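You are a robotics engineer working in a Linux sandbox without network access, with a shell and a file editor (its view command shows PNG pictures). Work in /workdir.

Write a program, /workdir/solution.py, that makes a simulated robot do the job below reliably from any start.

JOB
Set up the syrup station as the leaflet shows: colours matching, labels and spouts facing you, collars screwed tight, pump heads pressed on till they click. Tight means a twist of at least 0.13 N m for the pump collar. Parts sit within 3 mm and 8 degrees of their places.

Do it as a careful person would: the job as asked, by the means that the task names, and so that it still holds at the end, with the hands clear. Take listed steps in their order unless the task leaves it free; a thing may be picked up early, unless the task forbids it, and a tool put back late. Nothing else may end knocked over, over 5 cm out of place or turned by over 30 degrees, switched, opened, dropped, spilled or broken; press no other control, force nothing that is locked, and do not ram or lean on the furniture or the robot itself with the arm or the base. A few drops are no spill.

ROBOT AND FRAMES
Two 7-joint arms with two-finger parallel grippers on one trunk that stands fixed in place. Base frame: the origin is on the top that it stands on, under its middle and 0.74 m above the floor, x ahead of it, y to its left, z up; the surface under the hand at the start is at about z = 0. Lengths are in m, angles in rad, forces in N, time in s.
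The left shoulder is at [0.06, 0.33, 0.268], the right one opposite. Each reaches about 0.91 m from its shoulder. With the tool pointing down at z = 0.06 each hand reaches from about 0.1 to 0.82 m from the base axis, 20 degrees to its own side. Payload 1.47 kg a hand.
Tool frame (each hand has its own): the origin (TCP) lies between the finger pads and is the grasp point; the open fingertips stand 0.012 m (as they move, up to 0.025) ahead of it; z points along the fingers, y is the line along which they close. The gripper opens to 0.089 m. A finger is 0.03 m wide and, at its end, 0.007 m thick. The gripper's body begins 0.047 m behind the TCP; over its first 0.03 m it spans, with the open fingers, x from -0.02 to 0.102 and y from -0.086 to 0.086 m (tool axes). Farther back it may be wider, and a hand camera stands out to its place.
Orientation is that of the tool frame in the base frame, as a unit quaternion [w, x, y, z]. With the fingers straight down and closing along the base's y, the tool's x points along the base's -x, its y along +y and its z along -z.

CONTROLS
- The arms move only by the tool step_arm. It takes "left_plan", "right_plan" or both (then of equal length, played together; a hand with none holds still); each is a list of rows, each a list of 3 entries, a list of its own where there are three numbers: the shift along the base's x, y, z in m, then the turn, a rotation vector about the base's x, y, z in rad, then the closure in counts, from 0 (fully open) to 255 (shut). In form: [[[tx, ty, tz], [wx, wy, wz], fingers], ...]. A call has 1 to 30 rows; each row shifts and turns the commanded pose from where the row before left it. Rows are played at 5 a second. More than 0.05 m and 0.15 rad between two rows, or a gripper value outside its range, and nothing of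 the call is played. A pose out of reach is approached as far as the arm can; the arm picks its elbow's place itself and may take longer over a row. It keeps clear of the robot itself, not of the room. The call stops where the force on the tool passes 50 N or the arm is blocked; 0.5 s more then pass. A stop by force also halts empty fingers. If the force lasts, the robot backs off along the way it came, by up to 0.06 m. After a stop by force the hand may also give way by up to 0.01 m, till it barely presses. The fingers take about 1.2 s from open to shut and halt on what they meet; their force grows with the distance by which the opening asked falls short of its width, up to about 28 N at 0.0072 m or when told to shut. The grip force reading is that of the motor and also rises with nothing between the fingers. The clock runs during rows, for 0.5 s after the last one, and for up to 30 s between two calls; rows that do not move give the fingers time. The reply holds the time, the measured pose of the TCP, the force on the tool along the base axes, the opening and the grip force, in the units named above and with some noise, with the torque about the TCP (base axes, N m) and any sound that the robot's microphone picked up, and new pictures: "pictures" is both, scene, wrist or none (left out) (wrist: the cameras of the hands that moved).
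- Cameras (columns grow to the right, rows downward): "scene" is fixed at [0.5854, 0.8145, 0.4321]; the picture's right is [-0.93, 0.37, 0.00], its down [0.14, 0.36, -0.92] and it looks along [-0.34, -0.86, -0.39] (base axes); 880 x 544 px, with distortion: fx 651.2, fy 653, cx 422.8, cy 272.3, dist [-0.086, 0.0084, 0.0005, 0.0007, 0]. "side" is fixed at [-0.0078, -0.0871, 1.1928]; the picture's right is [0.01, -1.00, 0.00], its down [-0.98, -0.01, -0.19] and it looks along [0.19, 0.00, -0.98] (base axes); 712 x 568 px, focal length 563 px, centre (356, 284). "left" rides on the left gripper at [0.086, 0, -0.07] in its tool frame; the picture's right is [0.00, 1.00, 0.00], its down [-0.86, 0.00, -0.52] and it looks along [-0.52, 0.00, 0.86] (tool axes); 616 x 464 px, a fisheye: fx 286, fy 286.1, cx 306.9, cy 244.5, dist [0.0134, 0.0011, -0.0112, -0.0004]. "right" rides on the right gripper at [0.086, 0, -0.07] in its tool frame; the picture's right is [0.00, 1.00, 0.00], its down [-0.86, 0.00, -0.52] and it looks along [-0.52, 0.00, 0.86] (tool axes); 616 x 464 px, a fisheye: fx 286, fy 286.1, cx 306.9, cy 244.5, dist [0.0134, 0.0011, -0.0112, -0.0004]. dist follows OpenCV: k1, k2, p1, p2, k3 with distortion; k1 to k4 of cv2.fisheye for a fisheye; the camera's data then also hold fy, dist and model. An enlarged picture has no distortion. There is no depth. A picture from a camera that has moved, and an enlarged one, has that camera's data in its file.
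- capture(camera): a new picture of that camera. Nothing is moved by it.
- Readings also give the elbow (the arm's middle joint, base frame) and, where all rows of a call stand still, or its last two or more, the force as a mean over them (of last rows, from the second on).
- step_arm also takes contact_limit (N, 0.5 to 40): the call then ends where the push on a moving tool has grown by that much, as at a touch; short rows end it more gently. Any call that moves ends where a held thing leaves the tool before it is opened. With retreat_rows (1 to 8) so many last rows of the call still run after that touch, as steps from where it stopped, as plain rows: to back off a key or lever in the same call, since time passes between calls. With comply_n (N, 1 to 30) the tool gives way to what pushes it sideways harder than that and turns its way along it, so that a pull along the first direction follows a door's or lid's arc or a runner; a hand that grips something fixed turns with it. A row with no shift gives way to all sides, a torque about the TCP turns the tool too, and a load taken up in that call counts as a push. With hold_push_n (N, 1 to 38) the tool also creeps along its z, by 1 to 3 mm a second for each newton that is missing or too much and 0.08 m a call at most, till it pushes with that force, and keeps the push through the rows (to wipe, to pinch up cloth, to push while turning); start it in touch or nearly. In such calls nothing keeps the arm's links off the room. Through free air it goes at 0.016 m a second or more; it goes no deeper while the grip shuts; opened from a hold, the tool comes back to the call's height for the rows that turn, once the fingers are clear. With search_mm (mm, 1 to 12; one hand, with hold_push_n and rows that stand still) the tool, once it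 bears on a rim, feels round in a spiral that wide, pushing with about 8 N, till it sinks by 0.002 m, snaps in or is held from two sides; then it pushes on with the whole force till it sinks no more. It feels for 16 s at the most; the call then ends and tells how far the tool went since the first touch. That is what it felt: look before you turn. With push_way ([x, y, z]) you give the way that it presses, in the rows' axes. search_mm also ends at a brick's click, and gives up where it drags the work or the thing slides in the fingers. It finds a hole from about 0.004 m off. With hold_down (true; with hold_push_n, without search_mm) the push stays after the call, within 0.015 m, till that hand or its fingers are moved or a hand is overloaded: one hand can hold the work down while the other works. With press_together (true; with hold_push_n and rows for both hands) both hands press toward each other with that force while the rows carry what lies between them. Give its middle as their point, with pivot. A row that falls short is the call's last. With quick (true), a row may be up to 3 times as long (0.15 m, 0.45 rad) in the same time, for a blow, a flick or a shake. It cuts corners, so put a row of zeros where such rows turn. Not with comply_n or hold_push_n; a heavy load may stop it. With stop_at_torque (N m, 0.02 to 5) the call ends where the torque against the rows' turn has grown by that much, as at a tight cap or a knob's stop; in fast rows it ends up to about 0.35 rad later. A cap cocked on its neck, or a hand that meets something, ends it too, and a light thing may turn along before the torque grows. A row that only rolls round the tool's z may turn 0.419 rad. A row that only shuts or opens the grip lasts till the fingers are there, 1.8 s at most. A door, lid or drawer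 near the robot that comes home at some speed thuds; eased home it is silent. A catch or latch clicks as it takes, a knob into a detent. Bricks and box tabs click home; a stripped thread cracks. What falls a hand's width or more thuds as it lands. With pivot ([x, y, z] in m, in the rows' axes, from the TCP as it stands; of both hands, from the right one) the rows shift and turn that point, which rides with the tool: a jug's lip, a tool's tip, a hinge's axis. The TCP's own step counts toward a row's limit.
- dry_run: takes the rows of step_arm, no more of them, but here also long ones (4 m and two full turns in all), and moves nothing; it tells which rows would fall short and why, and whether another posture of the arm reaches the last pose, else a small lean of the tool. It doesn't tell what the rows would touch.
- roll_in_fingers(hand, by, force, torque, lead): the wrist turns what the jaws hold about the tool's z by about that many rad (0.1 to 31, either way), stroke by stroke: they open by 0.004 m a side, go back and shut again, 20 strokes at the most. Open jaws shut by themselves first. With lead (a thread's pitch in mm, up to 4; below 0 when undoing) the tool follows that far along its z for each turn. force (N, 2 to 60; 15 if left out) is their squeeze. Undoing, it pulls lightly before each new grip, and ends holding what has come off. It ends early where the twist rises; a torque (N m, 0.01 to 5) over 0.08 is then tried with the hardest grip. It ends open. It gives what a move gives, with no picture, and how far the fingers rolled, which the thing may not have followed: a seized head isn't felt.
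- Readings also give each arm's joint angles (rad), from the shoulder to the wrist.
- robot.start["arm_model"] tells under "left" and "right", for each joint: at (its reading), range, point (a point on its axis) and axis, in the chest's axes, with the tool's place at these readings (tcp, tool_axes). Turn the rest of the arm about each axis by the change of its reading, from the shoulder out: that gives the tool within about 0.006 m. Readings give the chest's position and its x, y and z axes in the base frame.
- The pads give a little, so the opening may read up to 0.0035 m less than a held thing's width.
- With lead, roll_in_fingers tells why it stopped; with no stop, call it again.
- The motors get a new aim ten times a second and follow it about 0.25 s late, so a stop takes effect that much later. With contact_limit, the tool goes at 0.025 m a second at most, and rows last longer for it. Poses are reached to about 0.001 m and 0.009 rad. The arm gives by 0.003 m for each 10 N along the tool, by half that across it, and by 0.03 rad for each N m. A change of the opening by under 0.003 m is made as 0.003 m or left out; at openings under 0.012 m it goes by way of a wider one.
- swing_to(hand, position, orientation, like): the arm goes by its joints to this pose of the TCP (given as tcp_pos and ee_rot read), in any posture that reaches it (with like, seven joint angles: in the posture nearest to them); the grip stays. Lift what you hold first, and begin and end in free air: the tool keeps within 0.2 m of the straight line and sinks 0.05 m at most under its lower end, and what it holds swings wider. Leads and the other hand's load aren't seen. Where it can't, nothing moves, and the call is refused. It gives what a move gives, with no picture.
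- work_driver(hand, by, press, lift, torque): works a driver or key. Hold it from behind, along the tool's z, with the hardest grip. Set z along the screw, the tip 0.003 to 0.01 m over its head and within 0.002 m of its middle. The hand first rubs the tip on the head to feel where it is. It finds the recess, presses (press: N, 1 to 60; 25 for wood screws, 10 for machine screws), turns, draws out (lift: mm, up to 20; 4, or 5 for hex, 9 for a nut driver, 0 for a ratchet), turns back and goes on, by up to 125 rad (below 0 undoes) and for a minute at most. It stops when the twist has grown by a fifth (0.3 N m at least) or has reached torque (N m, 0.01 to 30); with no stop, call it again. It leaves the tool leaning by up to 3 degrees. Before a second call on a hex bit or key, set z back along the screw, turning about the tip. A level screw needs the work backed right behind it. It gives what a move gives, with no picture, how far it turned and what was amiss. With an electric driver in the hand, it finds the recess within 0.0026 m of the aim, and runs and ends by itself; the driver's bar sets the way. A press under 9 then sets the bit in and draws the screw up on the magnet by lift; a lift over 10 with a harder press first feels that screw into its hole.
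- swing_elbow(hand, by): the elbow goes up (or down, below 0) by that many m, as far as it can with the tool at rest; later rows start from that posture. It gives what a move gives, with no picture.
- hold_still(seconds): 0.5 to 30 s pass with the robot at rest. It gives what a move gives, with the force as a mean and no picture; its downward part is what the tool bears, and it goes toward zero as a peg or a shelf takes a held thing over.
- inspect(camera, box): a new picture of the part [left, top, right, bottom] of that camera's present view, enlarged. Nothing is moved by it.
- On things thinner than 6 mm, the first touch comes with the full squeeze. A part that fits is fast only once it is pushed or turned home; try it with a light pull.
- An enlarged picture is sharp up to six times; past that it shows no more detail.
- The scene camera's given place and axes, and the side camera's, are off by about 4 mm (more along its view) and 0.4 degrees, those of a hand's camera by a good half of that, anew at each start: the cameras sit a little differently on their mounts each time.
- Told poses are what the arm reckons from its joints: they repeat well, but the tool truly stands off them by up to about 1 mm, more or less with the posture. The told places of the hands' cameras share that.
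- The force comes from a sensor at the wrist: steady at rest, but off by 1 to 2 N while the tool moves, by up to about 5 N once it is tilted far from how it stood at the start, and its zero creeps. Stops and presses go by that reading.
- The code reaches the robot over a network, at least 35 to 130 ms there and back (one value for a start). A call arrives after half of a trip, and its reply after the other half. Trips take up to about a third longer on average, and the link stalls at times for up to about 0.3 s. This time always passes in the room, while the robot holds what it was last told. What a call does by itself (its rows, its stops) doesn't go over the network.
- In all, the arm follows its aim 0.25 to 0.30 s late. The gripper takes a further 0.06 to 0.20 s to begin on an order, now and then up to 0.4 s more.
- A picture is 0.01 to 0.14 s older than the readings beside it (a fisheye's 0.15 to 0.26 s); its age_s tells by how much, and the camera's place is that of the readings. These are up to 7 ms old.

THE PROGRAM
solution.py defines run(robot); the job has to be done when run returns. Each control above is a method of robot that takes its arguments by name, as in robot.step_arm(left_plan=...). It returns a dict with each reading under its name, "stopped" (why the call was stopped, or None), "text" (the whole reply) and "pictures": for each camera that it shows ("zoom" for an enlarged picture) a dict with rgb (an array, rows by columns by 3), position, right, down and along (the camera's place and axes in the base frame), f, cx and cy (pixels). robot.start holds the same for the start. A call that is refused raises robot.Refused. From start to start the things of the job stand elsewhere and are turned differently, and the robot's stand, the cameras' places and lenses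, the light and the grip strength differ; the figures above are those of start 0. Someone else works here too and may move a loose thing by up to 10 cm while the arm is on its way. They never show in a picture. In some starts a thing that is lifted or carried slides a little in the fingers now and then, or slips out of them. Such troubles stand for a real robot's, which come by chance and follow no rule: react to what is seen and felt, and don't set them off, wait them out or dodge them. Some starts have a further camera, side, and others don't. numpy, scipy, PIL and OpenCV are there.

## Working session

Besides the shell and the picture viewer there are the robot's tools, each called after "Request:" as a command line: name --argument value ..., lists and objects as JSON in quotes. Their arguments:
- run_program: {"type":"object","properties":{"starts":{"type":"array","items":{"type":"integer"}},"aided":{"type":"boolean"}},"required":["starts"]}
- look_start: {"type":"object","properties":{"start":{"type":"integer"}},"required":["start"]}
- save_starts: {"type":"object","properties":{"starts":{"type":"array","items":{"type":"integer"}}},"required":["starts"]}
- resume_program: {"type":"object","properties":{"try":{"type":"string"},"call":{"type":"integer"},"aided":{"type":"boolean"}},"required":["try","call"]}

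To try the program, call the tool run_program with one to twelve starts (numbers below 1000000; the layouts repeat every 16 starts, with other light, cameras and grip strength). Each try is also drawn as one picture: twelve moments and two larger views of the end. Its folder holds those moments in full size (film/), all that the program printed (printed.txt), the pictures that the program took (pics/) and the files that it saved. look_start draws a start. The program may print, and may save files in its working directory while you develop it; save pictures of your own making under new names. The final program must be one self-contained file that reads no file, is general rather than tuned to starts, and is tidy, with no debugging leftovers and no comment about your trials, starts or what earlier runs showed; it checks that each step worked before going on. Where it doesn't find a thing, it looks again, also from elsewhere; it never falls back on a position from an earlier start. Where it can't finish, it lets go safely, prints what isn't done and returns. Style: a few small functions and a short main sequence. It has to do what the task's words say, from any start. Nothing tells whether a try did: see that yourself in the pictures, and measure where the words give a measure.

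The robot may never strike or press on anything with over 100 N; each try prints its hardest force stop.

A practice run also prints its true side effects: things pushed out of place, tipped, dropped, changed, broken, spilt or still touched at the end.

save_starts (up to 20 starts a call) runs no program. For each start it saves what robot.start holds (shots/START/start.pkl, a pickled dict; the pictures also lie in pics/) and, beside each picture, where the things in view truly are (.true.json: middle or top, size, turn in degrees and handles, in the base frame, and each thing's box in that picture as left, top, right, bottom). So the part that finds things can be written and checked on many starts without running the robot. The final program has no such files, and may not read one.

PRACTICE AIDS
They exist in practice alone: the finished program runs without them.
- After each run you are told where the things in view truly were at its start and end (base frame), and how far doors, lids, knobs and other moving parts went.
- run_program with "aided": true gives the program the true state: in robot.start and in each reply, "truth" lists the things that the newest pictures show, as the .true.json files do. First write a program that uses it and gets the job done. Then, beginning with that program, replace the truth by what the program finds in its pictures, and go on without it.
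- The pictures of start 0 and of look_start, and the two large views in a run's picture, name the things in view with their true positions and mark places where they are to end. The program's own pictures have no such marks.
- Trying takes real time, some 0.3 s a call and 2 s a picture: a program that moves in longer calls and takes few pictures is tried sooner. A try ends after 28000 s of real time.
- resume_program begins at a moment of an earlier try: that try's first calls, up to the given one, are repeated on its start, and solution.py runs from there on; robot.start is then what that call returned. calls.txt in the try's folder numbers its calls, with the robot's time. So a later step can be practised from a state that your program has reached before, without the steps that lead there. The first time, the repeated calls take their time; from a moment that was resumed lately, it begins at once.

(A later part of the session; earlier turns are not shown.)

Request:
run_program --starts '[0,1,2,3,5,6,7,8]' --aided true

```text
start 0: the program ran to its end; ended at 279 s after 152 calls; force stops 0; side effects: none; picture: runs/024_start0/film.png
truly, at the start (base frame, m): drip pan middle [0.102, 0.213, 0.008], turned -178.0 degrees; drip grate middle [0.319, 0.293, 0.01], turned -101.0 degrees; small grenadine bottle middle [0.553, 0.224, 0.061], turned 163.0 degrees; syrup pump middle [0.323, -0.265, 0.076], turned -90.0 degrees; small mint bottle middle [0.423, 0.206, 0.061], turned 90.0 degrees; syrup pump middle [0.323, -0.34, 0.076], turned -90.0 degrees; small lemon bottle middle [0.456, 0.392, 0.061], turned -92.0 degrees; syrup pump middle [0.323, -0.415, 0.076], turned -90.0 degrees; pump collar middle [0.18, -0.16, 0.009], turned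 -141.0 degrees; pump head middle [0.205, -0.531, 0.014], turned -93.0 degrees; pump collar middle [0.126, 0.101, 0.009], turned 134.0 degrees; pump head middle [0.092, -0.161, 0.014], turned 129.0 degrees; pump collar middle [0.083, -0.065, 0.009], turned -30.0 degrees; pump head middle [0.406, -0.298, 0.014], turned -115.0 degrees; syrup rack middle [0.312, -0.05, 0.021], turned -90.0 degrees; leaflet middle [0.586, -0.1, 0.133], turned -91.0 degrees
truly, at the end (base frame, m): drip pan middle [0.27, -0.047, 0.021], turned 90.0 degrees; drip grate middle [0.319, 0.293, 0.01], turned -101.0 degrees; small grenadine bottle middle [0.553, 0.224, 0.061], turned 163.0 degrees; syrup pump middle [0.323, -0.265, 0.076], turned -90.0 degrees; small mint bottle middle [0.423, 0.206, 0.061], turned 90.0 degrees; syrup pump middle [0.323, -0.34, 0.076], turned -90.0 degrees; small lemon bottle middle [0.456, 0.392, 0.061], turned -92.0 degrees; syrup pump middle [0.323, -0.415, 0.076], turned -90.0 degrees; pump collar middle [0.18, -0.16, 0.009], turned -141.0 degrees; pump head middle [0.205, -0.531, 0.014], turned -93.0 degrees; pump collar middle [0.126, 0.101, 0.009], turned 134.0 degrees; pump head middle [0.092, -0.161, 0.014], turned 129.0 degrees; pump collar middle [0.083, -0.065, 0.009], turned -30.0 degrees; pump head middle [0.406, -0.298, 0.014], turned -115.0 degrees
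re is no room to handle the pan | [148] there is no room to handle the pan | [148] there is no room to handle the pan | [148] there is no room to handle the pan | [148] there is no room to handle the pan | [148] there is no room to handle the pan | [148] there is no room to handle the pan | [148] there is no room to handle the pan | [148] there is no room to handle the pan | [148] there is no room to handle the pan | [148] there is no room to handle the pan | [148] there is no room to handle the pan | [148] Stopped: the pan won't go into its place | [152] Not done: pan, grate, red bottle, green bottle, yellow bottle, pump, pump, pump, collar, collar, collar, red head, green head, yellow head

start 1: the program ran to its end; ended at 1426 s after 848 calls; force stops 0; side effects: none; picture: runs/024_start1/film.png
truly, at the start (base frame, m): drip pan middle [0.519, 0.464, 0.008], turned -135.0 degrees; drip grate middle [0.35, 0.494, 0.01], turned -160.0 degrees; small grenadine bottle middle [0.53, 0.357, 0.061], turned 24.0 degrees; syrup pump middle [0.295, -0.023, 0.076], turned -133.0 degrees; small mint bottle middle [0.662, 0.24, 0.061], turned 69.0 degrees; syrup pump middle [0.244, -0.078, 0.076], turned -133.0 degrees; small lemon bottle middle [0.718, 0.367, 0.061], turned -122.0 degrees; syrup pump middle [0.192, -0.133, 0.076], turned -133.0 degrees; pump collar middle [0.209, 0.241, 0.009], turned -12.0 degrees; pump head middle [0.064, -0.138, 0.014], turned -60.0 degrees; pump collar middle [0.556, 0.142, 0.009], turned -148.0 degrees; pump head middle [0.133, -0.022, 0.024], turned -31.0 degrees; pump collar middle [0.063, 0.176, 0.009], turned 99.0 degrees; pump head middle [-0.02, 0.203, 0.014], turned -96.0 degrees; leaflet middle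 [0.574, -0.058, 0.133], turned -132.0 degrees; syrup rack middle [0.397, 0.168, 0.021], turned -135.0 degrees
truly, at the end (base frame, m): drip pan middle [0.367, 0.2, 0.018], turned -135.0 degrees; drip grate middle [0.367, 0.2, 0.024], turned -135.0 degrees; small grenadine bottle middle [0.485, 0.206, 0.071], turned -135.0 degrees; syrup pump middle [0.486, 0.206, 0.107], turned -88.0 degrees; small mint bottle middle [0.423, 0.143, 0.071], turned -133.0 degrees; syrup pump middle [0.424, 0.143, 0.107], turned -75.0 degrees; small lemon bottle middle [0.36, 0.081, 0.071], turned -135.0 degrees; syrup pump middle [0.36, 0.081, 0.107], turned 111.0 degrees; pump collar middle [0.485, 0.206, 0.129], turned -44.0 degrees; pump head middle [0.469, 0.221, 0.173], turned -134.0 degrees; pump collar middle [0.36, 0.081, 0.129], turned 59.0 degrees; pump head middle [0.407, 0.159, 0.173], turned -134.0 degrees; pump collar middle [0.423, 0.143, 0.129], turned -169.0 degrees; pump head middle [0.344, 0.097, 0.173], turned -135.0 degrees
[655] The green head has slipped out of the jaws. | [797] the green head does not sit right | [848] The syrup station is set up.

start 2: the program ran to its end; ended at 1297 s after 798 calls; force stops 1, the hardest at 50 N; side effects: none; picture: runs/024_start2/film.png
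truly, at the start (base frame, m): drip pan middle [0.226, 0.255, 0.008], turned -177.0 degrees; drip grate middle [0.186, 0.043, 0.01], turned -101.0 degrees; small grenadine bottle middle [0.355, 0.112, 0.061], turned -78.0 degrees; syrup pump middle [0.223, -0.459, 0.076], turned -87.0 degrees; small mint bottle middle [0.052, -0.183, 0.061], turned 174.0 degrees; syrup pump middle [0.226, -0.534, 0.076], turned -87.0 degrees; small lemon bottle middle [0.482, 0.066, 0.061], turned -15.0 degrees; syrup pump middle [0.23, -0.609, 0.076], turned -87.0 degrees; pump collar middle [0.142, -0.282, 0.009], turned -95.0 degrees; pump head middle [0.301, -0.614, 0.014], turned 9.0 degrees; pump collar middle [0.436, -0.443, 0.009], turned -11.0 degrees; pump head middle [0.089, -0.493, 0.024], turned 8.0 degrees; pump collar middle [0.19, -0.13, 0.009], turned 55.0 degrees; pump head middle [0.332, -0.463, 0.014], turned -170.0 degrees; leaflet middle [0.593, -0.209, 0.133], turned -92.0 degrees; pump stand middle [0.161, -0.537, 0.05], turned -87.0 degrees
truly, at the end (base frame, m): drip pan middle [0.269, -0.251, 0.018], turned 90.0 degrees; drip grate middle [0.269, -0.251, 0.024], turned -90.0 degrees; small grenadine bottle middle [0.348, -0.162, 0.071], turned -89.0 degrees; syrup pump middle [0.348, -0.163, 0.107], turned -30.0 degrees; small mint bottle middle [0.347, -0.25, 0.071], turned -90.0 degrees; syrup pump middle [0.347, -0.251, 0.107], turned 1.0 degrees; small lemon bottle middle [0.347, -0.338, 0.071], turned -90.0 degrees; syrup pump middle [0.348, -0.339, 0.107], turned -31.0 degrees; pump collar middle [0.347, -0.25, 0.129], turned -108.0 degrees; pump head middle [0.326, -0.162, 0.173], turned -90.0 degrees; pump collar middle [0.347, -0.338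, 0.129], turned -26.0 degrees; pump head middle [0.325, -0.251, 0.173], turned -90.0 degrees; pump collar middle [0.348, -0.162, 0.129], turned -14.0 degrees; pump head middle [0.326, -0.34, 0.173], turned -87.0 degrees
[101] the pan has slid between the jaws | [798] The syrup station is set up.

start 3: the program ran to its end; ended at 1560 s after 930 calls; force stops 0; side effects: none; picture: runs/024_start3/film.png
truly, at the start (base frame, m): drip pan middle [0.193, 0.282, 0.008], turned -91.0 degrees; drip grate middle [0.3, 0.341, 0.01], turned -100.0 degrees; small grenadine bottle middle [0.416, 0.273, 0.061], turned 19.0 degrees; syrup pump middle [0.356, -0.214, 0.076], turned -92.0 degrees; small mint bottle middle [0.039, 0.106, 0.061], turned -15.0 degrees; syrup pump middle [0.353, -0.289, 0.076], turned -92.0 degrees; small lemon bottle middle [0.548, 0.407, 0.061], turned 117.0 degrees; syrup pump middle [0.35, -0.364, 0.076], turned -92.0 degrees; pump collar middle [0.138, 0.016, 0.009], turned 52.0 degrees; pump head middle [0.362, -0.461, 0.014], turned -58.0 degrees; pump collar middle [0.432, -0.187, 0.009], turned 36.0 degrees; pump head middle [0.244, -0.262, 0.024], turned -78.0 degrees; pump collar middle [0.172, 0.095, 0.009], turned 30.0 degrees; pump head middle [0.464, 0.078, 0.014], turned 148.0 degrees; pump stand middle [0.288, -0.286, 0.05], turned -92.0 degrees; syrup rack middle [0.312, 0.0, 0.021], turned -90.0 degrees
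truly, at the end (base frame, m): drip pan middle [0.27, -0.002, 0.018], turned 90.0 degrees; drip grate middle [0.271, -0.002, 0.024], turned 90.0 degrees; small grenadine bottle middle [0.347, 0.088, 0.071], turned -90.0 degrees; syrup pump middle [0.346, 0.088, 0.107], turned -60.0 degrees; small mint bottle middle [0.348, 0.0, 0.071], turned -90.0 degrees; syrup pump middle [0.347, 0.0, 0.107], turned -16.0 degrees; small lemon bottle middle [0.348, -0.089, 0.071], turned -89.0 degrees; syrup pump middle [0.349, -0.089, 0.107], turned -62.0 degrees; pump collar middle [0.348, -0.089, 0.129], turned 9.0 degrees; pump head middle [0.324, 0.088, 0.173], turned -91.0 degrees; pump collar middle [0.347, 0.088, 0.129], turned 58.0 degrees; pump head middle [0.325, 0.0, 0.173], turned -89.0 degrees; pump collar middle [0.348, 0.0, 0.129], turned -15.0 degrees; pump head middle [0.326, -0.089, 0.173], turned -89.0 degrees
[307] The yellow bottle has slipped out of the jaws. | [702] the red head does not sit right | [788] the green head did not click | [864] the red head is not where it was | [930] The syrup station is set up.

start 5: the program ran to its end; ended at 319 s after 185 calls; force stops 0; side effects: none; picture: runs/024_start5/film.png
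truly, at the start (base frame, m): drip pan middle [0.426, 0.574, 0.008], turned 42.0 degrees; drip grate middle [0.752, 0.375, 0.01], turned -137.0 degrees; small grenadine bottle middle [0.538, 0.347, 0.061], turned -157.0 degrees; syrup pump middle [0.269, -0.108, 0.076], turned -150.0 degrees; small mint bottle middle [0.342, 0.312, 0.061], turned -37.0 degrees; syrup pump middle [0.204, -0.146, 0.076], turned -150.0 degrees; small lemon bottle middle [0.556, 0.47, 0.061], turned 97.0 degrees; syrup pump middle [0.139, -0.183, 0.076], turned -150.0 degrees; pump collar middle [0.605, 0.232, 0.009], turned -45.0 degrees; pump head middle [0.204, -0.05, 0.024], turned -133.0 degrees; pump collar middle [0.235, 0.362, 0.009], turned -71.0 degrees; pump head middle [-0.048, 0.113, 0.014], turned -86.0 degrees; pump collar middle [0.1, 0.226, 0.009], turned 17.0 degrees; pump head middle [0.564, 0.146, 0.014], turned -52.0 degrees; leaflet middle [0.572, -0.066, 0.133], turned -142.0 degrees; syrup rack middle [0.397, 0.168, 0.021], turned -135.0 degrees
truly, at the end (base frame, m): drip pan middle [0.367, 0.2, 0.018], turned -135.0 degrees; drip grate middle [0.368, 0.203, 0.03], turned -135.0 degrees; small grenadine bottle middle [0.538, 0.347, 0.061], turned -157.0 degrees; syrup pump middle [0.269, -0.108, 0.076], turned -150.0 degrees; small mint bottle middle [0.342, 0.312, 0.061], turned -37.0 degrees; syrup pump middle [0.204, -0.146, 0.076], turned -150.0 degrees; small lemon bottle middle [0.556, 0.47, 0.061], turned 97.0 degrees; syrup pump middle [0.139, -0.183, 0.076], turned -150.0 degrees; pump collar middle [0.605, 0.232, 0.009], turned -45.0 degrees; pump head middle [0.204, -0.05, 0.024], turned -133.0 degrees; pump collar middle [0.235, 0.362,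 0.009], turned -71.0 degrees; pump head middle [-0.048, 0.113, 0.014], turned -86.0 degrees; pump collar middle [0.1, 0.226, 0.009], turned 17.0 degrees; pump head middle [0.564, 0.146, 0.014], turned -52.0 degrees
le the grate | [184] there is no room to handle the grate | [184] there is no room to handle the grate | [184] there is no room to handle the grate | [184] there is no room to handle the grate | [184] there is no room to handle the grate | [184] there is no room to handle the grate | [184] there is no room to handle the grate | [184] there is no room to handle the grate | [184] there is no room to handle the grate | [184] there is no room to handle the grate | [184] there is no room to handle the grate | [184] Stopped: the grate won't go into its place | [185] Not done: grate, red bottle, green bottle, yellow bottle, pump, pump, pump, collar, collar, collar, red head, green head, yellow head

start 6: the program ran to its end; ended at 1413 s after 847 calls; force stops 1, the hardest at 55 N; side effects: none; picture: runs/024_start6/film.png
truly, at the start (base frame, m): drip pan middle [0.099, 0.547, 0.008], turned -163.0 degrees; drip grate middle [0.281, 0.561, 0.01], turned -87.0 degrees; small grenadine bottle middle [0.41, 0.466, 0.061], turned 68.0 degrees; syrup pump middle [0.323, 0.024, 0.076], turned -90.0 degrees; small mint bottle middle [0.298, 0.764, 0.061], turned 75.0 degrees; syrup pump middle [0.324, -0.051, 0.076], turned -90.0 degrees; small lemon bottle middle [0.399, 0.681, 0.061], turned -85.0 degrees; syrup pump middle [0.324, -0.126, 0.076], turned -90.0 degrees; pump collar middle [0.152, 0.201, 0.009], turned -126.0 degrees; pump head middle [0.185, -0.213, 0.014], turned -72.0 degrees; pump collar middle [0.17, 0.377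, 0.009], turned -66.0 degrees; pump head middle [0.063, 0.091, 0.014], turned -177.0 degrees; pump collar middle [0.386, -0.026, 0.009], turned -120.0 degrees; pump head middle [0.143, 0.097, 0.014], turned 138.0 degrees; leaflet middle [0.585, 0.138, 0.133], turned -79.0 degrees; pump stand middle [0.258, -0.051, 0.05], turned -90.0 degrees
truly, at the end (base frame, m): drip pan middle [0.269, 0.251, 0.018], turned 90.0 degrees; drip grate middle [0.27, 0.251, 0.024], turned 90.0 degrees; small grenadine bottle middle [0.348, 0.337, 0.071], turned -90.0 degrees; syrup pump middle [0.347, 0.337, 0.107], turned -19.0 degrees; small mint bottle middle [0.348, 0.25, 0.071], turned -90.0 degrees; syrup pump middle [0.347, 0.25, 0.107], turned -59.0 degrees; small lemon bottle middle [0.347, 0.161, 0.071], turned -88.0 degrees; syrup pump middle [0.347, 0.162, 0.107], turned -59.0 degrees; pump collar middle [0.347, 0.161, 0.129], turned -131.0 degrees; pump head middle [0.325, 0.337, 0.174], turned -91.0 degrees; pump collar middle [0.348, 0.337, 0.129], turned -161.0 degrees; pump head middle [0.325, 0.25, 0.173], turned -91.0 degrees; pump collar middle [0.348, 0.25, 0.129], turned -78.0 degrees; pump head middle [0.324, 0.162, 0.173], turned -91.0 degrees
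[847] The syrup station is set up.

start 7: the program ran to its end; ended at 1670 s after 982 calls; force stops 0; side effects: none; picture: runs/024_start7/film.png
truly, at the start (base frame, m): drip pan middle [0.198, 0.293, 0.008], turned -73.0 degrees; drip grate middle [0.322, 0.253, 0.01], turned -87.0 degrees; small grenadine bottle middle [0.453, 0.224, 0.061], turned 90.0 degrees; syrup pump middle [0.299, -0.294, 0.076], turned -76.0 degrees; small mint bottle middle [0.451, 0.406, 0.061], turned -98.0 degrees; syrup pump middle [0.317, -0.367, 0.076], turned -76.0 degrees; small lemon bottle middle [0.08, 0.204, 0.061], turned 100.0 degrees; syrup pump middle [0.336, -0.44, 0.076], turned -76.0 degrees; pump collar middle [0.155, 0.007, 0.009], turned 105.0 degrees; pump head middle [0.229, -0.361, 0.024], turned -82.0 degrees; pump collar middle [0.211, 0.132, 0.009], turned 84.0 degrees; pump head middle [0.19, -0.477, 0.024], turned 7.0 degrees; pump collar middle [0.153, -0.14, 0.009], turned -165.0 degrees; pump head middle [0.475, -0.324, 0.014], turned 61.0 degrees; leaflet middle [0.627, 0.008, 0.133], turned -91.0 degrees; pump stand middle [0.254, -0.383, 0.05], turned -76.0 degrees
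truly, at the end (base frame, m): drip pan middle [0.268, -0.049, 0.018], turned 90.0 degrees; drip grate middle [0.268, -0.05, 0.024], turned -90.0 degrees; small grenadine bottle middle [0.348, 0.038, 0.071], turned -90.0 degrees; syrup pump middle [0.348, 0.038, 0.107], turned -75.0 degrees; small mint bottle middle [0.348, -0.05, 0.071], turned -90.0 degrees; syrup pump middle [0.347, -0.049, 0.107], turned -27.0 degrees; small lemon bottle middle [0.348, -0.138, 0.071], turned -90.0 degrees; syrup pump middle [0.348, -0.138, 0.107], turned -21.0 degrees; pump collar middle [0.348, -0.138, 0.129], turned 85.0 degrees; pump head middle [0.326, 0.038, 0.173], turned -90.0 degrees; pump collar middle [0.348, -0.05, 0.129], turned 50.0 degrees; pump head middle [0.369, -0.044, 0.173], turned 103.0 degrees; pump collar middle [0.348, 0.038, 0.129], turned 163.0 degrees; pump head middle [0.325, -0.138, 0.173], turned -89.0 degrees
[470] The collar has slipped out of the jaws. | [810] the green head is not where it was | [882] the yellow head did not click | [894] the green head is not where it was | [924] the yellow head did not click | [982] The syrup station is set up.

start 8: the program ran to its end; ended at 443 s after 243 calls; force stops 0; side effects: none; picture: runs/024_start8/film.png
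truly, at the start (base frame, m): drip pan middle [0.024, 0.545, 0.008], turned 113.0 degrees; drip grate middle [0.274, 0.477, 0.01], turned -17.0 degrees; small grenadine bottle middle [0.277, 0.604, 0.061], turned -174.0 degrees; syrup pump middle [0.223, 0.035, 0.076], turned -90.0 degrees; small mint bottle middle [0.348, 0.241, 0.061], turned 29.0 degrees; syrup pump middle [0.223, -0.04, 0.076], turned -90.0 degrees; small lemon bottle middle [0.373, 0.658, 0.061], turned 136.0 degrees; syrup pump middle [0.223, -0.115, 0.076], turned -90.0 degrees; pump collar middle [0.081, 0.237, 0.009], turned -141.0 degrees; pump head middle [0.34, 0.053, 0.014], turned -7.0 degrees; pump collar middle [-0.054, 0.077, 0.009], turned 34.0 degrees; pump head middle [0.047, -0.183, 0.014], turned 50.0 degrees; pump collar middle [0.28, 0.067, 0.009], turned -177.0 degrees; pump head middle [-0.005, 0.17, 0.014], turned -22.0 degrees; leaflet middle [0.512, 0.293, 0.133], turned -92.0 degrees; pump stand middle [0.158, -0.04, 0.05], turned -90.0 degrees
truly, at the end (base frame, m): drip pan middle [0.168, 0.251, 0.018], turned -90.0 degrees; drip grate middle [0.168, 0.253, 0.03], turned 90.0 degrees; small grenadine bottle middle [0.277, 0.604, 0.061], turned -174.0 degrees; syrup pump middle [0.223, 0.035, 0.076], turned -90.0 degrees; small mint bottle middle [0.348, 0.241, 0.061], turned 29.0 degrees; syrup pump middle [0.223, -0.04, 0.076], turned -90.0 degrees; small lemon bottle middle [0.373, 0.658, 0.061], turned 136.0 degrees; syrup pump middle [0.223, -0.115, 0.076], turned -90.0 degrees; pump collar middle [0.081, 0.237, 0.009], turned -141.0 degrees; pump head middle [0.34, 0.053, 0.014], turned -7.0 degrees; pump collar middle [-0.054, 0.077, 0.009], turned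 34.0 degrees; pump head middle [0.047, -0.183, 0.014], turned 50.0 degrees; pump collar middle [0.28, 0.067, 0.009], turned -177.0 degrees; pump head middle [-0.005, 0.17, 0.014], turned -22.0 degrees
le the grate | [238] there is no room to handle the grate | [238] there is no room to handle the grate | [238] there is no room to handle the grate | [238] there is no room to handle the grate | [238] there is no room to handle the grate | [238] there is no room to handle the grate | [238] there is no room to handle the grate | [238] there is no room to handle the grate | [238] there is no room to handle the grate | [238] there is no room to handle the grate | [238] there is no room to handle the grate | [238] Stopped: the grate won't go into its place | [243] Not done: grate, red bottle, green bottle, yellow bottle, pump, pump, pump, collar, collar, collar, red head, green head, yellow head
```

```bash
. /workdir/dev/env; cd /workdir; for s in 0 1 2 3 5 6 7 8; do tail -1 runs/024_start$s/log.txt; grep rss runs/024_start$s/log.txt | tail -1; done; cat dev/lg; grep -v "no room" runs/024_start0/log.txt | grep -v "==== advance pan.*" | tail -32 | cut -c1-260
```

```text
[152 279s] end cpu 52
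[148 256s] ==== advance pan 7 cpu 51 rss 210
[848 1426s] end cpu 125
[824 1391s] ==== advance green head 12 cpu 124 rss 207
[798 1297s] end cpu 89
[772 1254s] ==== advance yellow head 13 cpu 88 rss 209
[930 1560s] end cpu 127
[904 1520s] ==== advance red head 11 cpu 126 rss 208
[185 318s] end cpu 51
[184 306s] ==== advance grate 6 cpu 50 rss 208
[847 1412s] end cpu 90
[815 1357s] ==== advance yellow head 13 cpu 89 rss 206
[982 1670s] end cpu 99
[949 1614s] ==== advance yellow head 13 cpu 98 rss 210
[243 443s] end cpu 57
[238 424s] ==== advance grate 6 cpu 57 rss 212
#!/bin/sh
# usage: lg RUN FROM TO [width]
grep -v read_label /workdir/runs/$1/log.txt | awk -F'[[ ]' -v a=$2 -v b=$3 '$2>=a && $2<=b' | sed -e 's/ cpu [0-9.]*$//' -e 's/heard: None//' -e 's/array//g' -e 's/step_arm stopped: stopped//' -e 's/  */ /g' | cut -c1-${4:-170}
[143 232s] step_arm stopped: stopped in row 7 (left hand): touch heard: None [array([-0.3,  0.5,  0.6])] 
[143 232s] proud -> pan 2.0 force [-0.3  0.5  0.6] cpu 0.0
[144 249s] PUSH 6 5 [array([269.7, -48.5,  41.1])] ["left joints allow a turn about the tool's z of: [3.84, -3.665]", 'the left tool went since the first touch: [0.0008, -0.0002, 0.0]'] [array([-2.2,  0.9,  6.4])]
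[146 252s] step_arm stopped: stopped in row 7 (left hand): touch heard: None [array([-0.1,  0.2,  0.4])] 
[146 252s] proud -> pan 2.1 force [-0.1  0.2  0.4] cpu 0.0
[146 252s] *** Trying again: the pan does not lie flat
[148 256s] go_over pan NONE
[148 256s] go_over pan NONE
[148 256s] go_over pan NONE
[148 256s] go_over pan NONE
[148 256s] go_over pan NONE
[148 256s] go_over pan NONE
[148 256s] go_over pan NONE
[148 256s] go_over pan NONE
[148 256s] go_over pan NONE
[148 256s] go_over pan NONE
[148 256s] go_over pan NONE
[148 256s] go_over pan NONE
[148 256s] go_over pan NONE
[148 256s] go_over pan NONE
[148 256s] go_over pan NONE
[148 256s] go_over pan NONE
[148 256s] go_over pan NONE
[148 256s] go_over pan NONE
[148 256s] go_over pan NONE
[148 256s] go_over pan NONE
[148 256s] go_over pan NONE
[148 256s] go_over pan NONE
[148 256s] *** Stopped: the pan won't go into its place
[151 277s] SWING off by 0.24
[152 279s] *** Not done: pan, grate, red bottle, green bottle, yellow bottle, pump, pump, pump, collar, collar, collar, red head, green head, yellow head
[152 279s] end cpu 52
```

```bash
. /workdir/dev/env; cd /workdir; for s in 5 8; do echo START $s; grep -v "no room" runs/024_start$s/log.txt | grep -v "==== advance" | tail -24 | cut -c1-300; done
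```

```text
START 5
[184 306s] go_over grate NONE
[184 306s] go_over grate NONE
[184 306s] go_over grate NONE
[184 306s] go_over grate NONE
[184 306s] go_over grate NONE
[184 306s] go_over grate NONE
[184 306s] go_over grate NONE
[184 306s] go_over grate NONE
[184 306s] go_over grate NONE
[184 306s] go_over grate NONE
[184 306s] go_over grate NONE
[184 306s] go_over grate NONE
[184 306s] go_over grate NONE
[184 306s] go_over grate NONE
[184 306s] go_over grate NONE
[184 306s] go_over grate NONE
[184 306s] go_over grate NONE
[184 306s] go_over grate NONE
[184 306s] go_over grate NONE
[184 306s] go_over grate NONE
[184 306s] go_over grate NONE
[184 306s] *** Stopped: the grate won't go into its place
[185 318s] *** Not done: grate, red bottle, green bottle, yellow bottle, pump, pump, pump, collar, collar, collar, red head, green head, yellow head
[185 318s] end cpu 51
START 8
[236 421s] *** Trying again: the grate does not lie flat
[238 424s] go_over grate NONE
[238 424s] go_over grate NONE
[238 424s] go_over grate NONE
[238 424s] go_over grate NONE
[238 424s] go_over grate NONE
[238 424s] go_over grate NONE
[238 424s] go_over grate NONE
[238 424s] go_over grate NONE
[238 424s] go_over grate NONE
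[238 424s] go_over grate NONE
[238 424s] go_over grate NONE
[238 424s] go_over grate NONE
[238 424s] go_over grate NONE
[238 424s] go_over grate NONE
[238 424s] go_over grate NONE
[238 424s] go_over grate NONE
[238 424s] go_over grate NONE
[238 424s] go_over grate NONE
[238 424s] go_over grate NONE
[238 424s] go_over grate NONE
[238 424s] *** Stopped: the grate won't go into its place
[243 443s] *** Not done: grate, red bottle, green bottle, yellow bottle, pump, pump, pump, collar, collar, collar, red head, green head, yellow head
[243 443s] end cpu 57
```

```bash
. /workdir/dev/env; cd /workdir; dev/lg 024_start0 75 146 240; echo; dev/lg 024_start5 125 183 240; echo; dev/lg 024_start8 195 237 240
```

```text
[76 105s] choose_view -> left [499.1 59.8 359.7] yaw 0
[78 106s] scan locate l leaflet ok 0.81 at [586.9 -97.9 0. ] moved [0.7 0.6 0. ] err [0.9 2.1 0. ] 0.3deg 
[79 106s] scan locate l green bottle NO 0.65 at [421.1 208.8 0. ] moved [-1.5 5.4 0. ] err [-1.9 2.8 0. ] -0.8deg !!
[82 113s] SWING off by 0.59
[85 120s] choose_view -> right [ 259.2 -419.6 359.6] yaw -90
[88 122s] look_for locate r red head ok 0.99 at [ 226.6 -532.4 0. ] moved [-0.1 -0. 0. ] err [-0.8 -0.2 0. ] -0.2deg 
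[88 122s] go_over pan r c1.1 pitch0 sw0.0 sh0 at [120. 190.2 30.4]
[98 143s] reach locate r pan ok 0.84 at [101.3 213.2 0. ] moved [ 0.5 -0.6 0. ] err [-0.7 0.2 0. ] 0.4deg 
[102 148s] grip -> width 2.7
[104 152s] ==== advance pan 7 cpu 35 rss 210
[104 152s] go_over pan r c0.6 pitch0 sw0.0 sh0 at [243.1 -67.7 43.9]
[108 155s] load pan 0.75 0.82 0.82 0.64 0.60 0.38 0.62 0.75 shift [-1.1 0.5 3.5] turn [-0. 0. -0.] width 2.7 err [-0.8 1.5 -3.3] 0.1deg !!
[112 164s] load pan 0.70 0.70 0.72 0.60 0.51 0.41 0.45 0.67 shift [ 2.1 -0.3 -3.7] turn [ 0. 0.1 -0. ] width 2.7 err [-0.7 0.1 0.5] 0.1deg 
[112 164s] line_up locate r rack ok 0.68 at [312.2 -48.7 0. ] moved [0.5 1. 0. ] err [0.2 1.3 0. ] -0.4deg 
[115 167s] load pan 0.70 0.81 0.81 0.40 0.71 0.38 0.39 0.74 shift [-0.3 0.9 -1.4] turn [-0. -0.1 0.1] width 2.7 err [-1. -0.1 2.3] -0.5deg 
[115 167s] line_up locate r rack ok 0.66 at [312.3 -48.5 0. ] moved [0.2 0.1 0. ] err [0.3 1.5 0. ] -0.3deg 
[118 171s] seat -> tool-target [-0.3 1.7 0.7] force [-0.2 -1. 2.4]
[121 176s] ==== advance pan 7 cpu 37 rss 210
[121 176s] go_over pan l c0.0 pitch0 sw0.0 sh0 at [268.3 -48.3 52. ]
[125 185s] SWING off by 0.17
[136 205s] reach locate l rack ok 0.69 at [312.7 -48.4 0. ] moved [0.3 0.1 0. ] err [0.7 1.6 0. ] -0.1deg 
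[140 212s] in row 13 (left hand): touch [([0. , 0.3, 0.5])] 
[140 212s] proud -> pan 2.0 force [0. 0.3 0.5]
[141 229s] PUSH 6 3 [([269.1, -48.6, 40.9])] ["left joints allow a turn about the tool's z of: [3.84, -3.665]", 'the left tool went since the first touch: [0.0001, 0.0, 0.0]'] [([-1.5, 0.4, 4.4])]
[143 232s] in row 7 (left hand): touch [([-0.3, 0.5, 0.6])] 
[143 232s] proud -> pan 2.0 force [-0.3 0.5 0.6]
[144 249s] PUSH 6 5 [([269.7, -48.5, 41.1])] ["left joints allow a turn about the tool's z of: [3.84, -3.665]", 'the left tool went since the first touch: [0.0008, -0.0002, 0.0]'] [([-2.2, 0.9, 6.4])]
[146 252s] in row 7 (left hand): touch [([-0.1, 0.2, 0.4])] 
[146 252s] proud -> pan 2.1 force [-0.1 0.2 0.4]
[146 252s] *** Trying again: the pan does not lie flat

[127 180s] in row 15 (right hand): touch [([ 0.1, -0.2, 0.5])] 
[127 180s] proud -> pan -0.5 force [ 0.1 -0.2 0.5]
[129 184s] ==== advance grate 6 cpu 37 rss 208
[129 184s] go_over grate l c1.3 pitch0 sw0.0 sh5 at [738.5 363.4 31.8]
[141 205s] reach locate l grate ok 0.88 at [751.6 375.7 0. ] moved [-0.1 -0. 0. ] err [-0.4 0.7 0. ] 0.3deg 
[145 211s] grip -> width 43.9
[147 215s] ==== advance grate 6 cpu 38 rss 208
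[147 215s] go_over grate l c0.4 pitch0 sw0.0 sh0 at [352.9 185.6 55.8]
[151 218s] load grate 0.62 0.59 0.91 0.80 0.67 0.38 0.26 0.62 shift [1.2 0.9 6.8] turn [ 0. 3.3 -0.1] width 43.9 err [-0.8 -0. 6.6] -0.1deg tilt 4 !!
[154 226s] load grate 0.46 0.42 0.87 0.87 0.88 0.31 0.15 0.87 shift [ 0.2 -0.2 -0.4] turn [ 0. -0. 0.1] width 43.9 err [0. 0.3 0.3] -0.1deg 
[154 226s] line_up locate l rack ok 0.92 at [397.2 169.1 0. ] moved [0.5 1.8 0. ] err [0.2 1.1 0. ] 0.3deg 
[157 231s] seat -> tool-target [0.1 1.7 2.1] force [0.3 0.1 1.9]
[160 235s] ==== advance grate 6 cpu 39 rss 208
[160 235s] go_over grate r c0.0 pitch0 sw0.0 sh0 at [365.9 200. 72. ]
[172 256s] reach locate r rack ok 0.88 at [396.8 167.4 0. ] moved [-0.4 -1.6 0. ] err [-0.2 -0.6 0. ] 0.0deg 
[176 262s] in row 11 (right hand): touch [([ 0.2, -0.2, 1.1])] 
[176 262s] proud -> grate 6.1 force [ 0.2 -0.2 1.1]
[177 279s] PUSH 6 3 [([368.4, 199.5, 64.9])] ["right joints allow a turn about the tool's z of: [3.316, -3.84]", 'the right tool went since the first touch: [0.0022, 0.001, 0.0]'] [([-2.2, -1.1, 6.6])]
[179 282s] in row 6 (right hand): touch [([ 0. , -0.2, 1.1])] 
[179 282s] proud -> grate 6.0 force [ 0. -0.2 1.1]
[180 300s] PUSH 6 5 [([366.9, 194.1, 64.7])] ["right joints allow a turn about the tool's z of: [3.316, -3.84]", 'the right tool went since the first touch: [-0.0034, -0.0041, -0.0005]'] [([ 2.5, -3.5, 7.1])]
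[182 302s] in row 6 (right hand): touch [([ 0.4, -0.4, 0.8])] 
[182 302s] proud -> grate 5.8 force [ 0.4 -0.4 0.8]
[182 302s] *** Trying again: the grate does not lie flat

[196 321s] reach locate r grate ok 0.75 at [ 340.2 -141.3 0. ] moved [ 0.2 -1.3 0. ] err [-0.8 0.7 0. ] -0.5deg 
[200 326s] grip -> width 44.0
[202 330s] ==== advance grate 6 cpu 45 rss 212
[202 330s] go_over grate r c1.3 pitch0 sw-0.5 sh5 at [168.6 232.2 55.8]
[207 338s] load grate 0.82 0.82 0.81 0.80 0.80 0.30 0.15 0.82 shift [ 0.3 -0.6 0.6] turn [-0. 0.3 -0.1] width 44.0 err [ 1.5 -0.8 -0. ] 0.1deg 
[211 347s] load grate 0.69 0.68 0.66 0.67 0.65 0.27 0.27 0.69 shift [ 0.4 0.1 -0.2] turn [ 0. 0. -0.] width 44.0 err [ 1.3 -1.1 0. ] 0.1deg 
[211 347s] line_up locate r rack ok 0.85 at [213.9 249.3 0. ] moved [ 1.3 -0.9 0. ] err [ 1.9 -0.7 0. ] -0.2deg 
[214 352s] in row 4 (right hand): touch [([-0.4, -0.4, 0.5])] 
[214 352s] seat -> tool-target [1.3 0.7 1.7] force [-0.4 -0.4 0.5]
[217 356s] ==== advance grate 6 cpu 47 rss 212
[217 356s] go_over grate r c1.7 pitch0 sw0.0 sh5 at [169.9 249.4 72. ]
[226 373s] reach locate r rack ok 0.67 at [212.8 250.1 0. ] moved [-1.1 0.8 0. ] err [0.8 0.1 0. ] 0.0deg 
[230 380s] in row 12 (right hand): touch [([-0.3, -0.7, 0.5])] 
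[230 380s] proud -> grate 6.0 force [-0.3 -0.7 0.5]
[231 397s] PUSH 6 3 [([163.9, 253.4, 65. ])] ["right joints allow a turn about the tool's z of: [2.618, -1.222]", 'the right tool went since the first touch: [-0.0042, 0.0022, -0.0001]'] [([-1.2, -3. , 6.6])]
[233 400s] in row 8 (right hand): touch [([-0.3, -0.2, 0.2])] 
[233 400s] proud -> grate 6.0 force [-0.3 -0.2 0.2]
[234 417s] PUSH 6 5 [([166.2, 250.5, 64.5])] ["right joints allow a turn about the tool's z of: [2.618, -1.222]", 'the right tool went since the first touch: [0.0014, -0.0029, -0.0004]'] [([ 1.2, -0.8, 5.8])]
[236 421s] in row 7 (right hand): touch [([-0.4, -0.8, 0.5])] 
[236 421s] proud -> grate 5.6 force [-0.4 -0.8 0.5]
[236 421s] *** Trying again: the grate does not lie flat
```

```bash
. /workdir/dev/env; cd /workdir; grep -h "proud -> \(pan\|grate\)\|PUSH 6" runs/020_start*/log.txt runs/024_start[12367]/log.txt | cut -c1-60 | awk '{printf "%s %s %s %s | ", $3,$4,$5,$6} END {print ""}'; dev/lg 024_start7 735 982 200 | grep -v "SWING\|choose_view"
```

```text
proud -> pan 4.2 | PUSH 6 3 [array([270.1, | proud -> pan 1.3 | proud -> grate -1.2 | proud -> pan 0.9 | proud -> grate 5.5 | PUSH 6 3 [array([367.6, | proud -> grate -1.0 | proud -> pan 1.6 | proud -> grate 6.4 | PUSH 6 3 [array([268.8, | proud -> grate -0.3 | proud -> pan 1.6 | proud -> grate -0.6 | proud -> pan 1.2 | proud -> grate 6.0 | PUSH 6 3 [array([268.1, | proud -> grate 5.6 | PUSH 6 5 [array([272.7, | proud -> grate 5.6 | proud -> pan 5.6 | PUSH 6 3 [array([266.6, | proud -> pan 1.7 | proud -> grate -0.5 | proud -> pan -0.9 | proud -> grate -1.2 | proud -> pan -1.2 | proud -> grate -1.1 | proud -> pan 4.9 | PUSH 6 3 [array([266.8, | proud -> pan -1.0 | proud -> grate -0.2 | proud -> pan -0.9 | proud -> grate 8.5 | PUSH 6 3 [array([269.2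, | proud -> grate -1.2 | proud -> pan -0.8 | proud -> grate -0.9 | 
[743 1313s] reach locate r red head ok 0.88 at [346.6 37.2 164. ] moved [ 0.9 -0.2 0. ] err [-0.9 -0.8 0. ] 0.1deg tilt 1
[747 1321s] in row 17 (right hand): touch [([-0.2, -0.3, 0.7])] 
[747 1321s] proud -> red head 4.6 force [-0.2 -0.3 0.7]
[748 1323s] PUSH 12 None [([347.8, 38.4, 216.6])] ["right joints allow a turn about the tool's z of: [3.142, -2.793]"] [([-3. , -3. , 13.3])]
[749 1325s] PUSH 22 None [([347.9, 39.1, 216.5])] ["right joints allow a turn about the tool's z of: [3.142, -2.793]"] [([-3.7, -4.3, 21.7])]
[750 1328s] PUSH 30 None [([348.6, 39.8, 212. ])] ["right joints allow a turn about the tool's z of: [3.142, -2.793]", 'heard: snap'] [([-5.9, -6.3, 30.2])]
[750 1328s] step_arm stopped: None heard: snap [([-5.9, -6.3, 30.2])] 
[752 1334s] in row 20 (right hand): touch [([-0.4, -0.1, 0.7])] 
[752 1334s] proud -> red head -0.5 force [-0.4 -0.1 0.7]
[757 1338s] check locate r red head ok 0.89 at [347.2 37.7 159. ] moved [0.6 0.5 0. ] err [-1.3 -0.3 -1. ] 0.4deg 
[757 1338s] ==== advance green head 12 cpu 88 rss 210
[757 1338s] go_over green head r c1.8 pitch32 sw0.0 sh0 at [ 189.2 -464.7 52.7]
[768 1357s] reach locate r green head ok 0.55 at [ 186.9 -453.7 10. ] moved [-0.3 2.6 0. ] err [-0.3 1. 0. ] 166.4deg 
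[772 1362s] grip -> width 27.8
[774 1366s] ==== advance green head 12 cpu 90 rss 210
[774 1366s] go_over green head r c0.0 pitch32 sw0.0 sh0 at [355.6 -46.7 211.7]
[780 1371s] load green head 0.66 0.64 0.63 0.57 0.64 0.46 0.35 0.66 shift [-0.4 0.1 -0.6] turn [ 0. -0. -0.] width 27.8 err [-1.2 -0.1 1.1] 167.1deg 
[784 1375s] load green head 0.66 0.62 0.63 0.33 0.63 0.45 0.32 0.64 shift [-0. -0.2 -0. ] turn [ 0. 0. -0.1] width 27.8 err [-0.8 -0.7 0.3] 167.2deg 
[785 1375s] line_up locate r pump ok 0.76 at [347. -49.7 132. ] moved [-0.4 0. 0. ] err [0. 0.3 0. ] 
[788 1380s] in row 5 (right hand): touch [([-0.2, -0.1, 0.6])] 
[789 1381s] PUSH 14 None [([356.1, -46.1, 207.3])] ["right joints allow a turn about the tool's z of: [2.793, -3.316]"] [([-1.8, -1.8, 13.2])]
[789 1381s] seat -> tool-target [ 1. 0.6 -3.7] force [-1.8 -1.8 13.2]
[795 1386s] check locate r green head ok 0.54 at [345.5 -49.8 164. ] moved [-1.5 -0.1 0. ] err [-2.6 -0.7 5. ] 167.2deg tilt 6 !!
[795 1386s] ==== advance green head 12 cpu 91 rss 210
[795 1386s] go_over green head l c0.0 pitch0 sw0.0 sh0 at [345.5 -49.8 229.5]
[810 1410s] reach locate l green head NO 0.45 at [348. -47.8 164. ] moved [2.5 1.9 0. ] err [-0. 1.2 5. ] 167.0deg tilt 6 !!
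[810 1410s] *** Trying again: the green head is not where it was
[812 1411s] ==== advance yellow head 13 cpu 92 rss 210
[815 1412s] look_for locate l rack ok 0.89 at [311.8 -50.4 0. ] moved [-0.3 -0.1 0. ] err [-0.2 -0.4 0. ] 0.3deg 
[815 1412s] go_over yellow head r c0.5 pitch0 sw0.0 sh0 at [ 457.6 -313.7 38.5]
[831 1440s] reach locate r yellow head ok 0.92 at [ 455.9 -312. 0. ] moved [-1.7 1.7 0. ] err [0.6 1.1 0. ] 0.5deg 
[835 1445s] grip -> width 28.1
[837 1450s] ==== advance yellow head 13 cpu 94 rss 210
[837 1450s] go_over yellow head r c0.3 pitch0 sw0.0 sh0 at [ 348. -138.5 207.5]
[842 1455s] load yellow head 0.96 shift [-0.1 -0.2 -1.3] turn [-0. 0.1 -0.4] width 28.1 err [0.4 0.1 0.6] 0.2deg 
[846 1458s] load yellow head 0.97 shift [ 0.1 -0.4 0.1] turn [-0. 0. 0.] width 28.1 err [ 0.6 -0.2 0.4] 0.2deg 
[847 1458s] line_up locate r pump ok 0.75 at [ 346.5 -137.8 132. ] moved [-1.5 0.7 0. ] err [0.5 0.2 0. ] 
[850 1462s] in row 5 (right hand): touch [([-0.9, -0.2, 1.1])] 
[851 1464s] PUSH 14 None [([ 348.1, -136.8, 204. ])] ["right joints allow a turn about the tool's z of: [6.109, -1.745]"] [([-2.8, -2.6, 13.3])]
[851 1464s] seat -> tool-target [ 1.5 0.5 -2.3] force [-2.8 -2.6 13.3]
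[857 1469s] check locate r yellow head ok 0.75 at [ 348.3 -137.9 164. ] moved [ 1.8 -0. 0. ] err [ 1.8 -0.3 -1. ] 0.3deg 
[857 1469s] ==== advance yellow head 13 cpu 94 rss 210
[857 1469s] go_over yellow head l c0.3 pitch0 sw0.0 sh0 at [ 348.3 -137.9 229.5]
[872 1493s] reach locate l yellow head ok 0.89 at [ 346.1 -139.3 164. ] moved [-2.2 -1.4 0. ] err [-0.4 -1.7 -1. ] 0.2deg 
[876 1502s] in row 16 (left hand): touch [([-0.1, 0.5, 1.8])] 
[876 1502s] proud -> yellow head 4.8 force [-0.1 0.5 1.8]
[877 1504s] PUSH 12 None [([ 347.7, -140.6, 216.7])] ["left joints allow a turn about the tool's z of: [5.76, -1.047]"] [([ 0. , 2.2, 11.6])]
[878 1506s] PUSH 22 None [([ 349.2, -141.6, 216.2])] ["left joints allow a turn about the tool's z of: [5.76, -1.047]"] [([-0.1, 3.7, 21.9])]
[879 1508s] PUSH 30 None [([ 349.9, -142.6, 215.8])] ["left joints allow a turn about the tool's z of: [5.76, -1.047]"] [([-1.1, 5.1, 30.3])]
[880 1510s] PUSH 38 None [([ 350.6, -143.5, 216.1])] ["left joints allow a turn about the tool's z of: [5.76, -1.047]"] [([-2.1, 6.5, 37.5])]
[882 1516s] in row 12 (left hand): touch [([-0.1, 0.7, 1.5])] 
[882 1516s] proud -> yellow head 3.3 force [-0.1 0.7 1.5]
[882 1516s] *** Trying again: the yellow head did not click
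[884 1518s] ==== advance green head 12 cpu 95 rss 210
[884 1518s] go_over green head l c0.6 pitch0 sw0.0 sh0 at [345.2 -50.6 229.5]
[894 1529s] reach locate l green head NO 0.46 at [350.5 -48.7 164. ] moved [5.3 1.9 0. ] err [2.4 0.3 4. ] 167.0deg tilt 5 !!
[894 1529s] *** Trying again: the green head is not where it was
[896 1531s] ==== advance yellow head 13 cpu 95 rss 210
[899 1532s] look_for locate l rack ok 0.74 at [312.2 -49.8 0. ] moved [-0.2 0.3 0. ] err [0.2 0.2 0. ] 0.2deg 
[899 1532s] go_over yellow head r c0.5 pitch0 sw0.0 sh0 at [ 346.3 -138.7 228.3]
[914 1555s] reach locate r yellow head ok 0.81 at [ 346.3 -136.7 162.8] moved [0. 2. 0.] err [-0.2 0.9 -1.2] -0.5deg 
[918 1563s] in row 17 (right hand): touch [([0.1, 0.1, 0.7])] 
[918 1563s] proud -> yellow head 3.9 force [0.1 0.1 0.7]
[919 1565s] PUSH 12 None [([ 348.7, -135.8, 215.9])] ["right joints allow a turn about the tool's z of: [1.571, -5.585]"] [([-2.5, -1.5, 12.7])]
[920 1567s] PUSH 22 None [([ 349.5, -135.4, 215.6])] ["right joints allow a turn about the tool's z of: [1.571, -5.585]"] [([-3.6, -3.7, 22.8])]
[921 1569s] PUSH 30 None [([ 350. , -135. , 215.6])] ["right joints allow a turn about the tool's z of: [1.571, -5.585]"] [([-5.2, -3.3, 29.3])]
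[922 1572s] PUSH 38 None [([ 351.6, -134.3, 215.4])] ["right joints allow a turn about the tool's z of: [1.571, -5.585]"] [([-6. , -3.3, 37.7])]
[924 1577s] in row 15 (right hand): touch [([-0.2, 0.2, 1. ])] 
[924 1577s] proud -> yellow head 3.6 force [-0.2 0.2 1. ]
[924 1577s] *** Trying again: the yellow head did not click
[926 1580s] ==== advance green head 12 cpu 97 rss 210
[926 1580s] go_over green head r c0.9 pitch0 sw0.0 sh0 at [345.5 -50.1 229.5]
[936 1591s] reach locate r green head ok 0.49 at [350.1 -49.1 164. ] moved [4.5 1. 0. ] err [ 2. -0. 4.] 167.4deg tilt 5 !!
[940 1598s] in row 16 (right hand): touch [([-0.3, 0. , 0.7])] 
[940 1598s] proud -> green head 5.4 force [-0.3 0. 0.7]
[941 1601s] PUSH 12 None [([350.3, -48.8, 216.7])] ["right joints allow a turn about the tool's z of: [5.585, -0.698]"] [([-2.8, -0.6, 10.3])]
[942 1603s] PUSH 22 None [([351.8, -47.3, 212.1])] ["right joints allow a turn about the tool's z of: [5.585, -0.698]", 'heard: snap'] [([-4.2, -3.9, 22.4])]
[942 1603s] step_arm stopped: None heard: snap [([-4.2, -3.9, 22.4])] 
[944 1610s] in row 25 (right hand): touch [([-0.5, 0.1, 1.3])] 
[944 1610s] proud -> green head -0.6 force [-0.5 0.1 1.3]
[949 1614s] check locate r green head ok 0.56 at [348.4 -49.2 158.9] moved [-1.6 -0.1 0. ] err [ 1.4 -0.1 -1.1] 167.6deg 
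[949 1614s] ==== advance yellow head 13 cpu 98 rss 210
[949 1614s] go_over yellow head l c0.0 pitch0 sw0.0 sh0 at [ 346.3 -136.7 228.6]
[964 1636s] reach locate l yellow head ok 0.78 at [ 346.1 -136.3 163.1] moved [-0.2 0.4 0. ] err [-1.4 1.3 -0.9] -0.2deg 
[968 1644s] in row 17 (left hand): touch [([-0.2, 0.1, 1.2])] 
[968 1644s] proud -> yellow head 3.6 force [-0.2 0.1 1.2]
[969 1646s] PUSH 12 None [([ 346.5, -137.1, 215.4])] ["left joints allow a turn about the tool's z of: [3.142, -3.142]"] [([-2.5, 2.7, 11.3])]
[970 1648s] PUSH 22 None [([ 346.4, -138.8, 215.6])] ["left joints allow a turn about the tool's z of: [3.142, -3.142]"] [([-3.5, 4.3, 22.1])]
[971 1650s] PUSH 30 None [([ 346.7, -138.8, 211. ])] ["left joints allow a turn about the tool's z of: [3.142, -3.142]", 'heard: snap'] [([-3.5, 4.9, 25.1])]
[971 1650s] step_arm stopped: None heard: snap [([-3.5, 4.9, 25.1])] 
[973 1657s] in row 22 (left hand): touch [([-0.3, 0.3, 1.6])] 
[973 1657s] proud -> yellow head -0.8 force [-0.3 0.3 1.6]
[978 1661s] check locate l yellow head ok 0.84 at [ 346.8 -137.1 158.7] moved [ 0.7 -0.8 0. ] err [-0.7 0.6 -1.3] -0.1deg 
[982 1670s] *** The syrup station is set up.
[982 1670s] end
```

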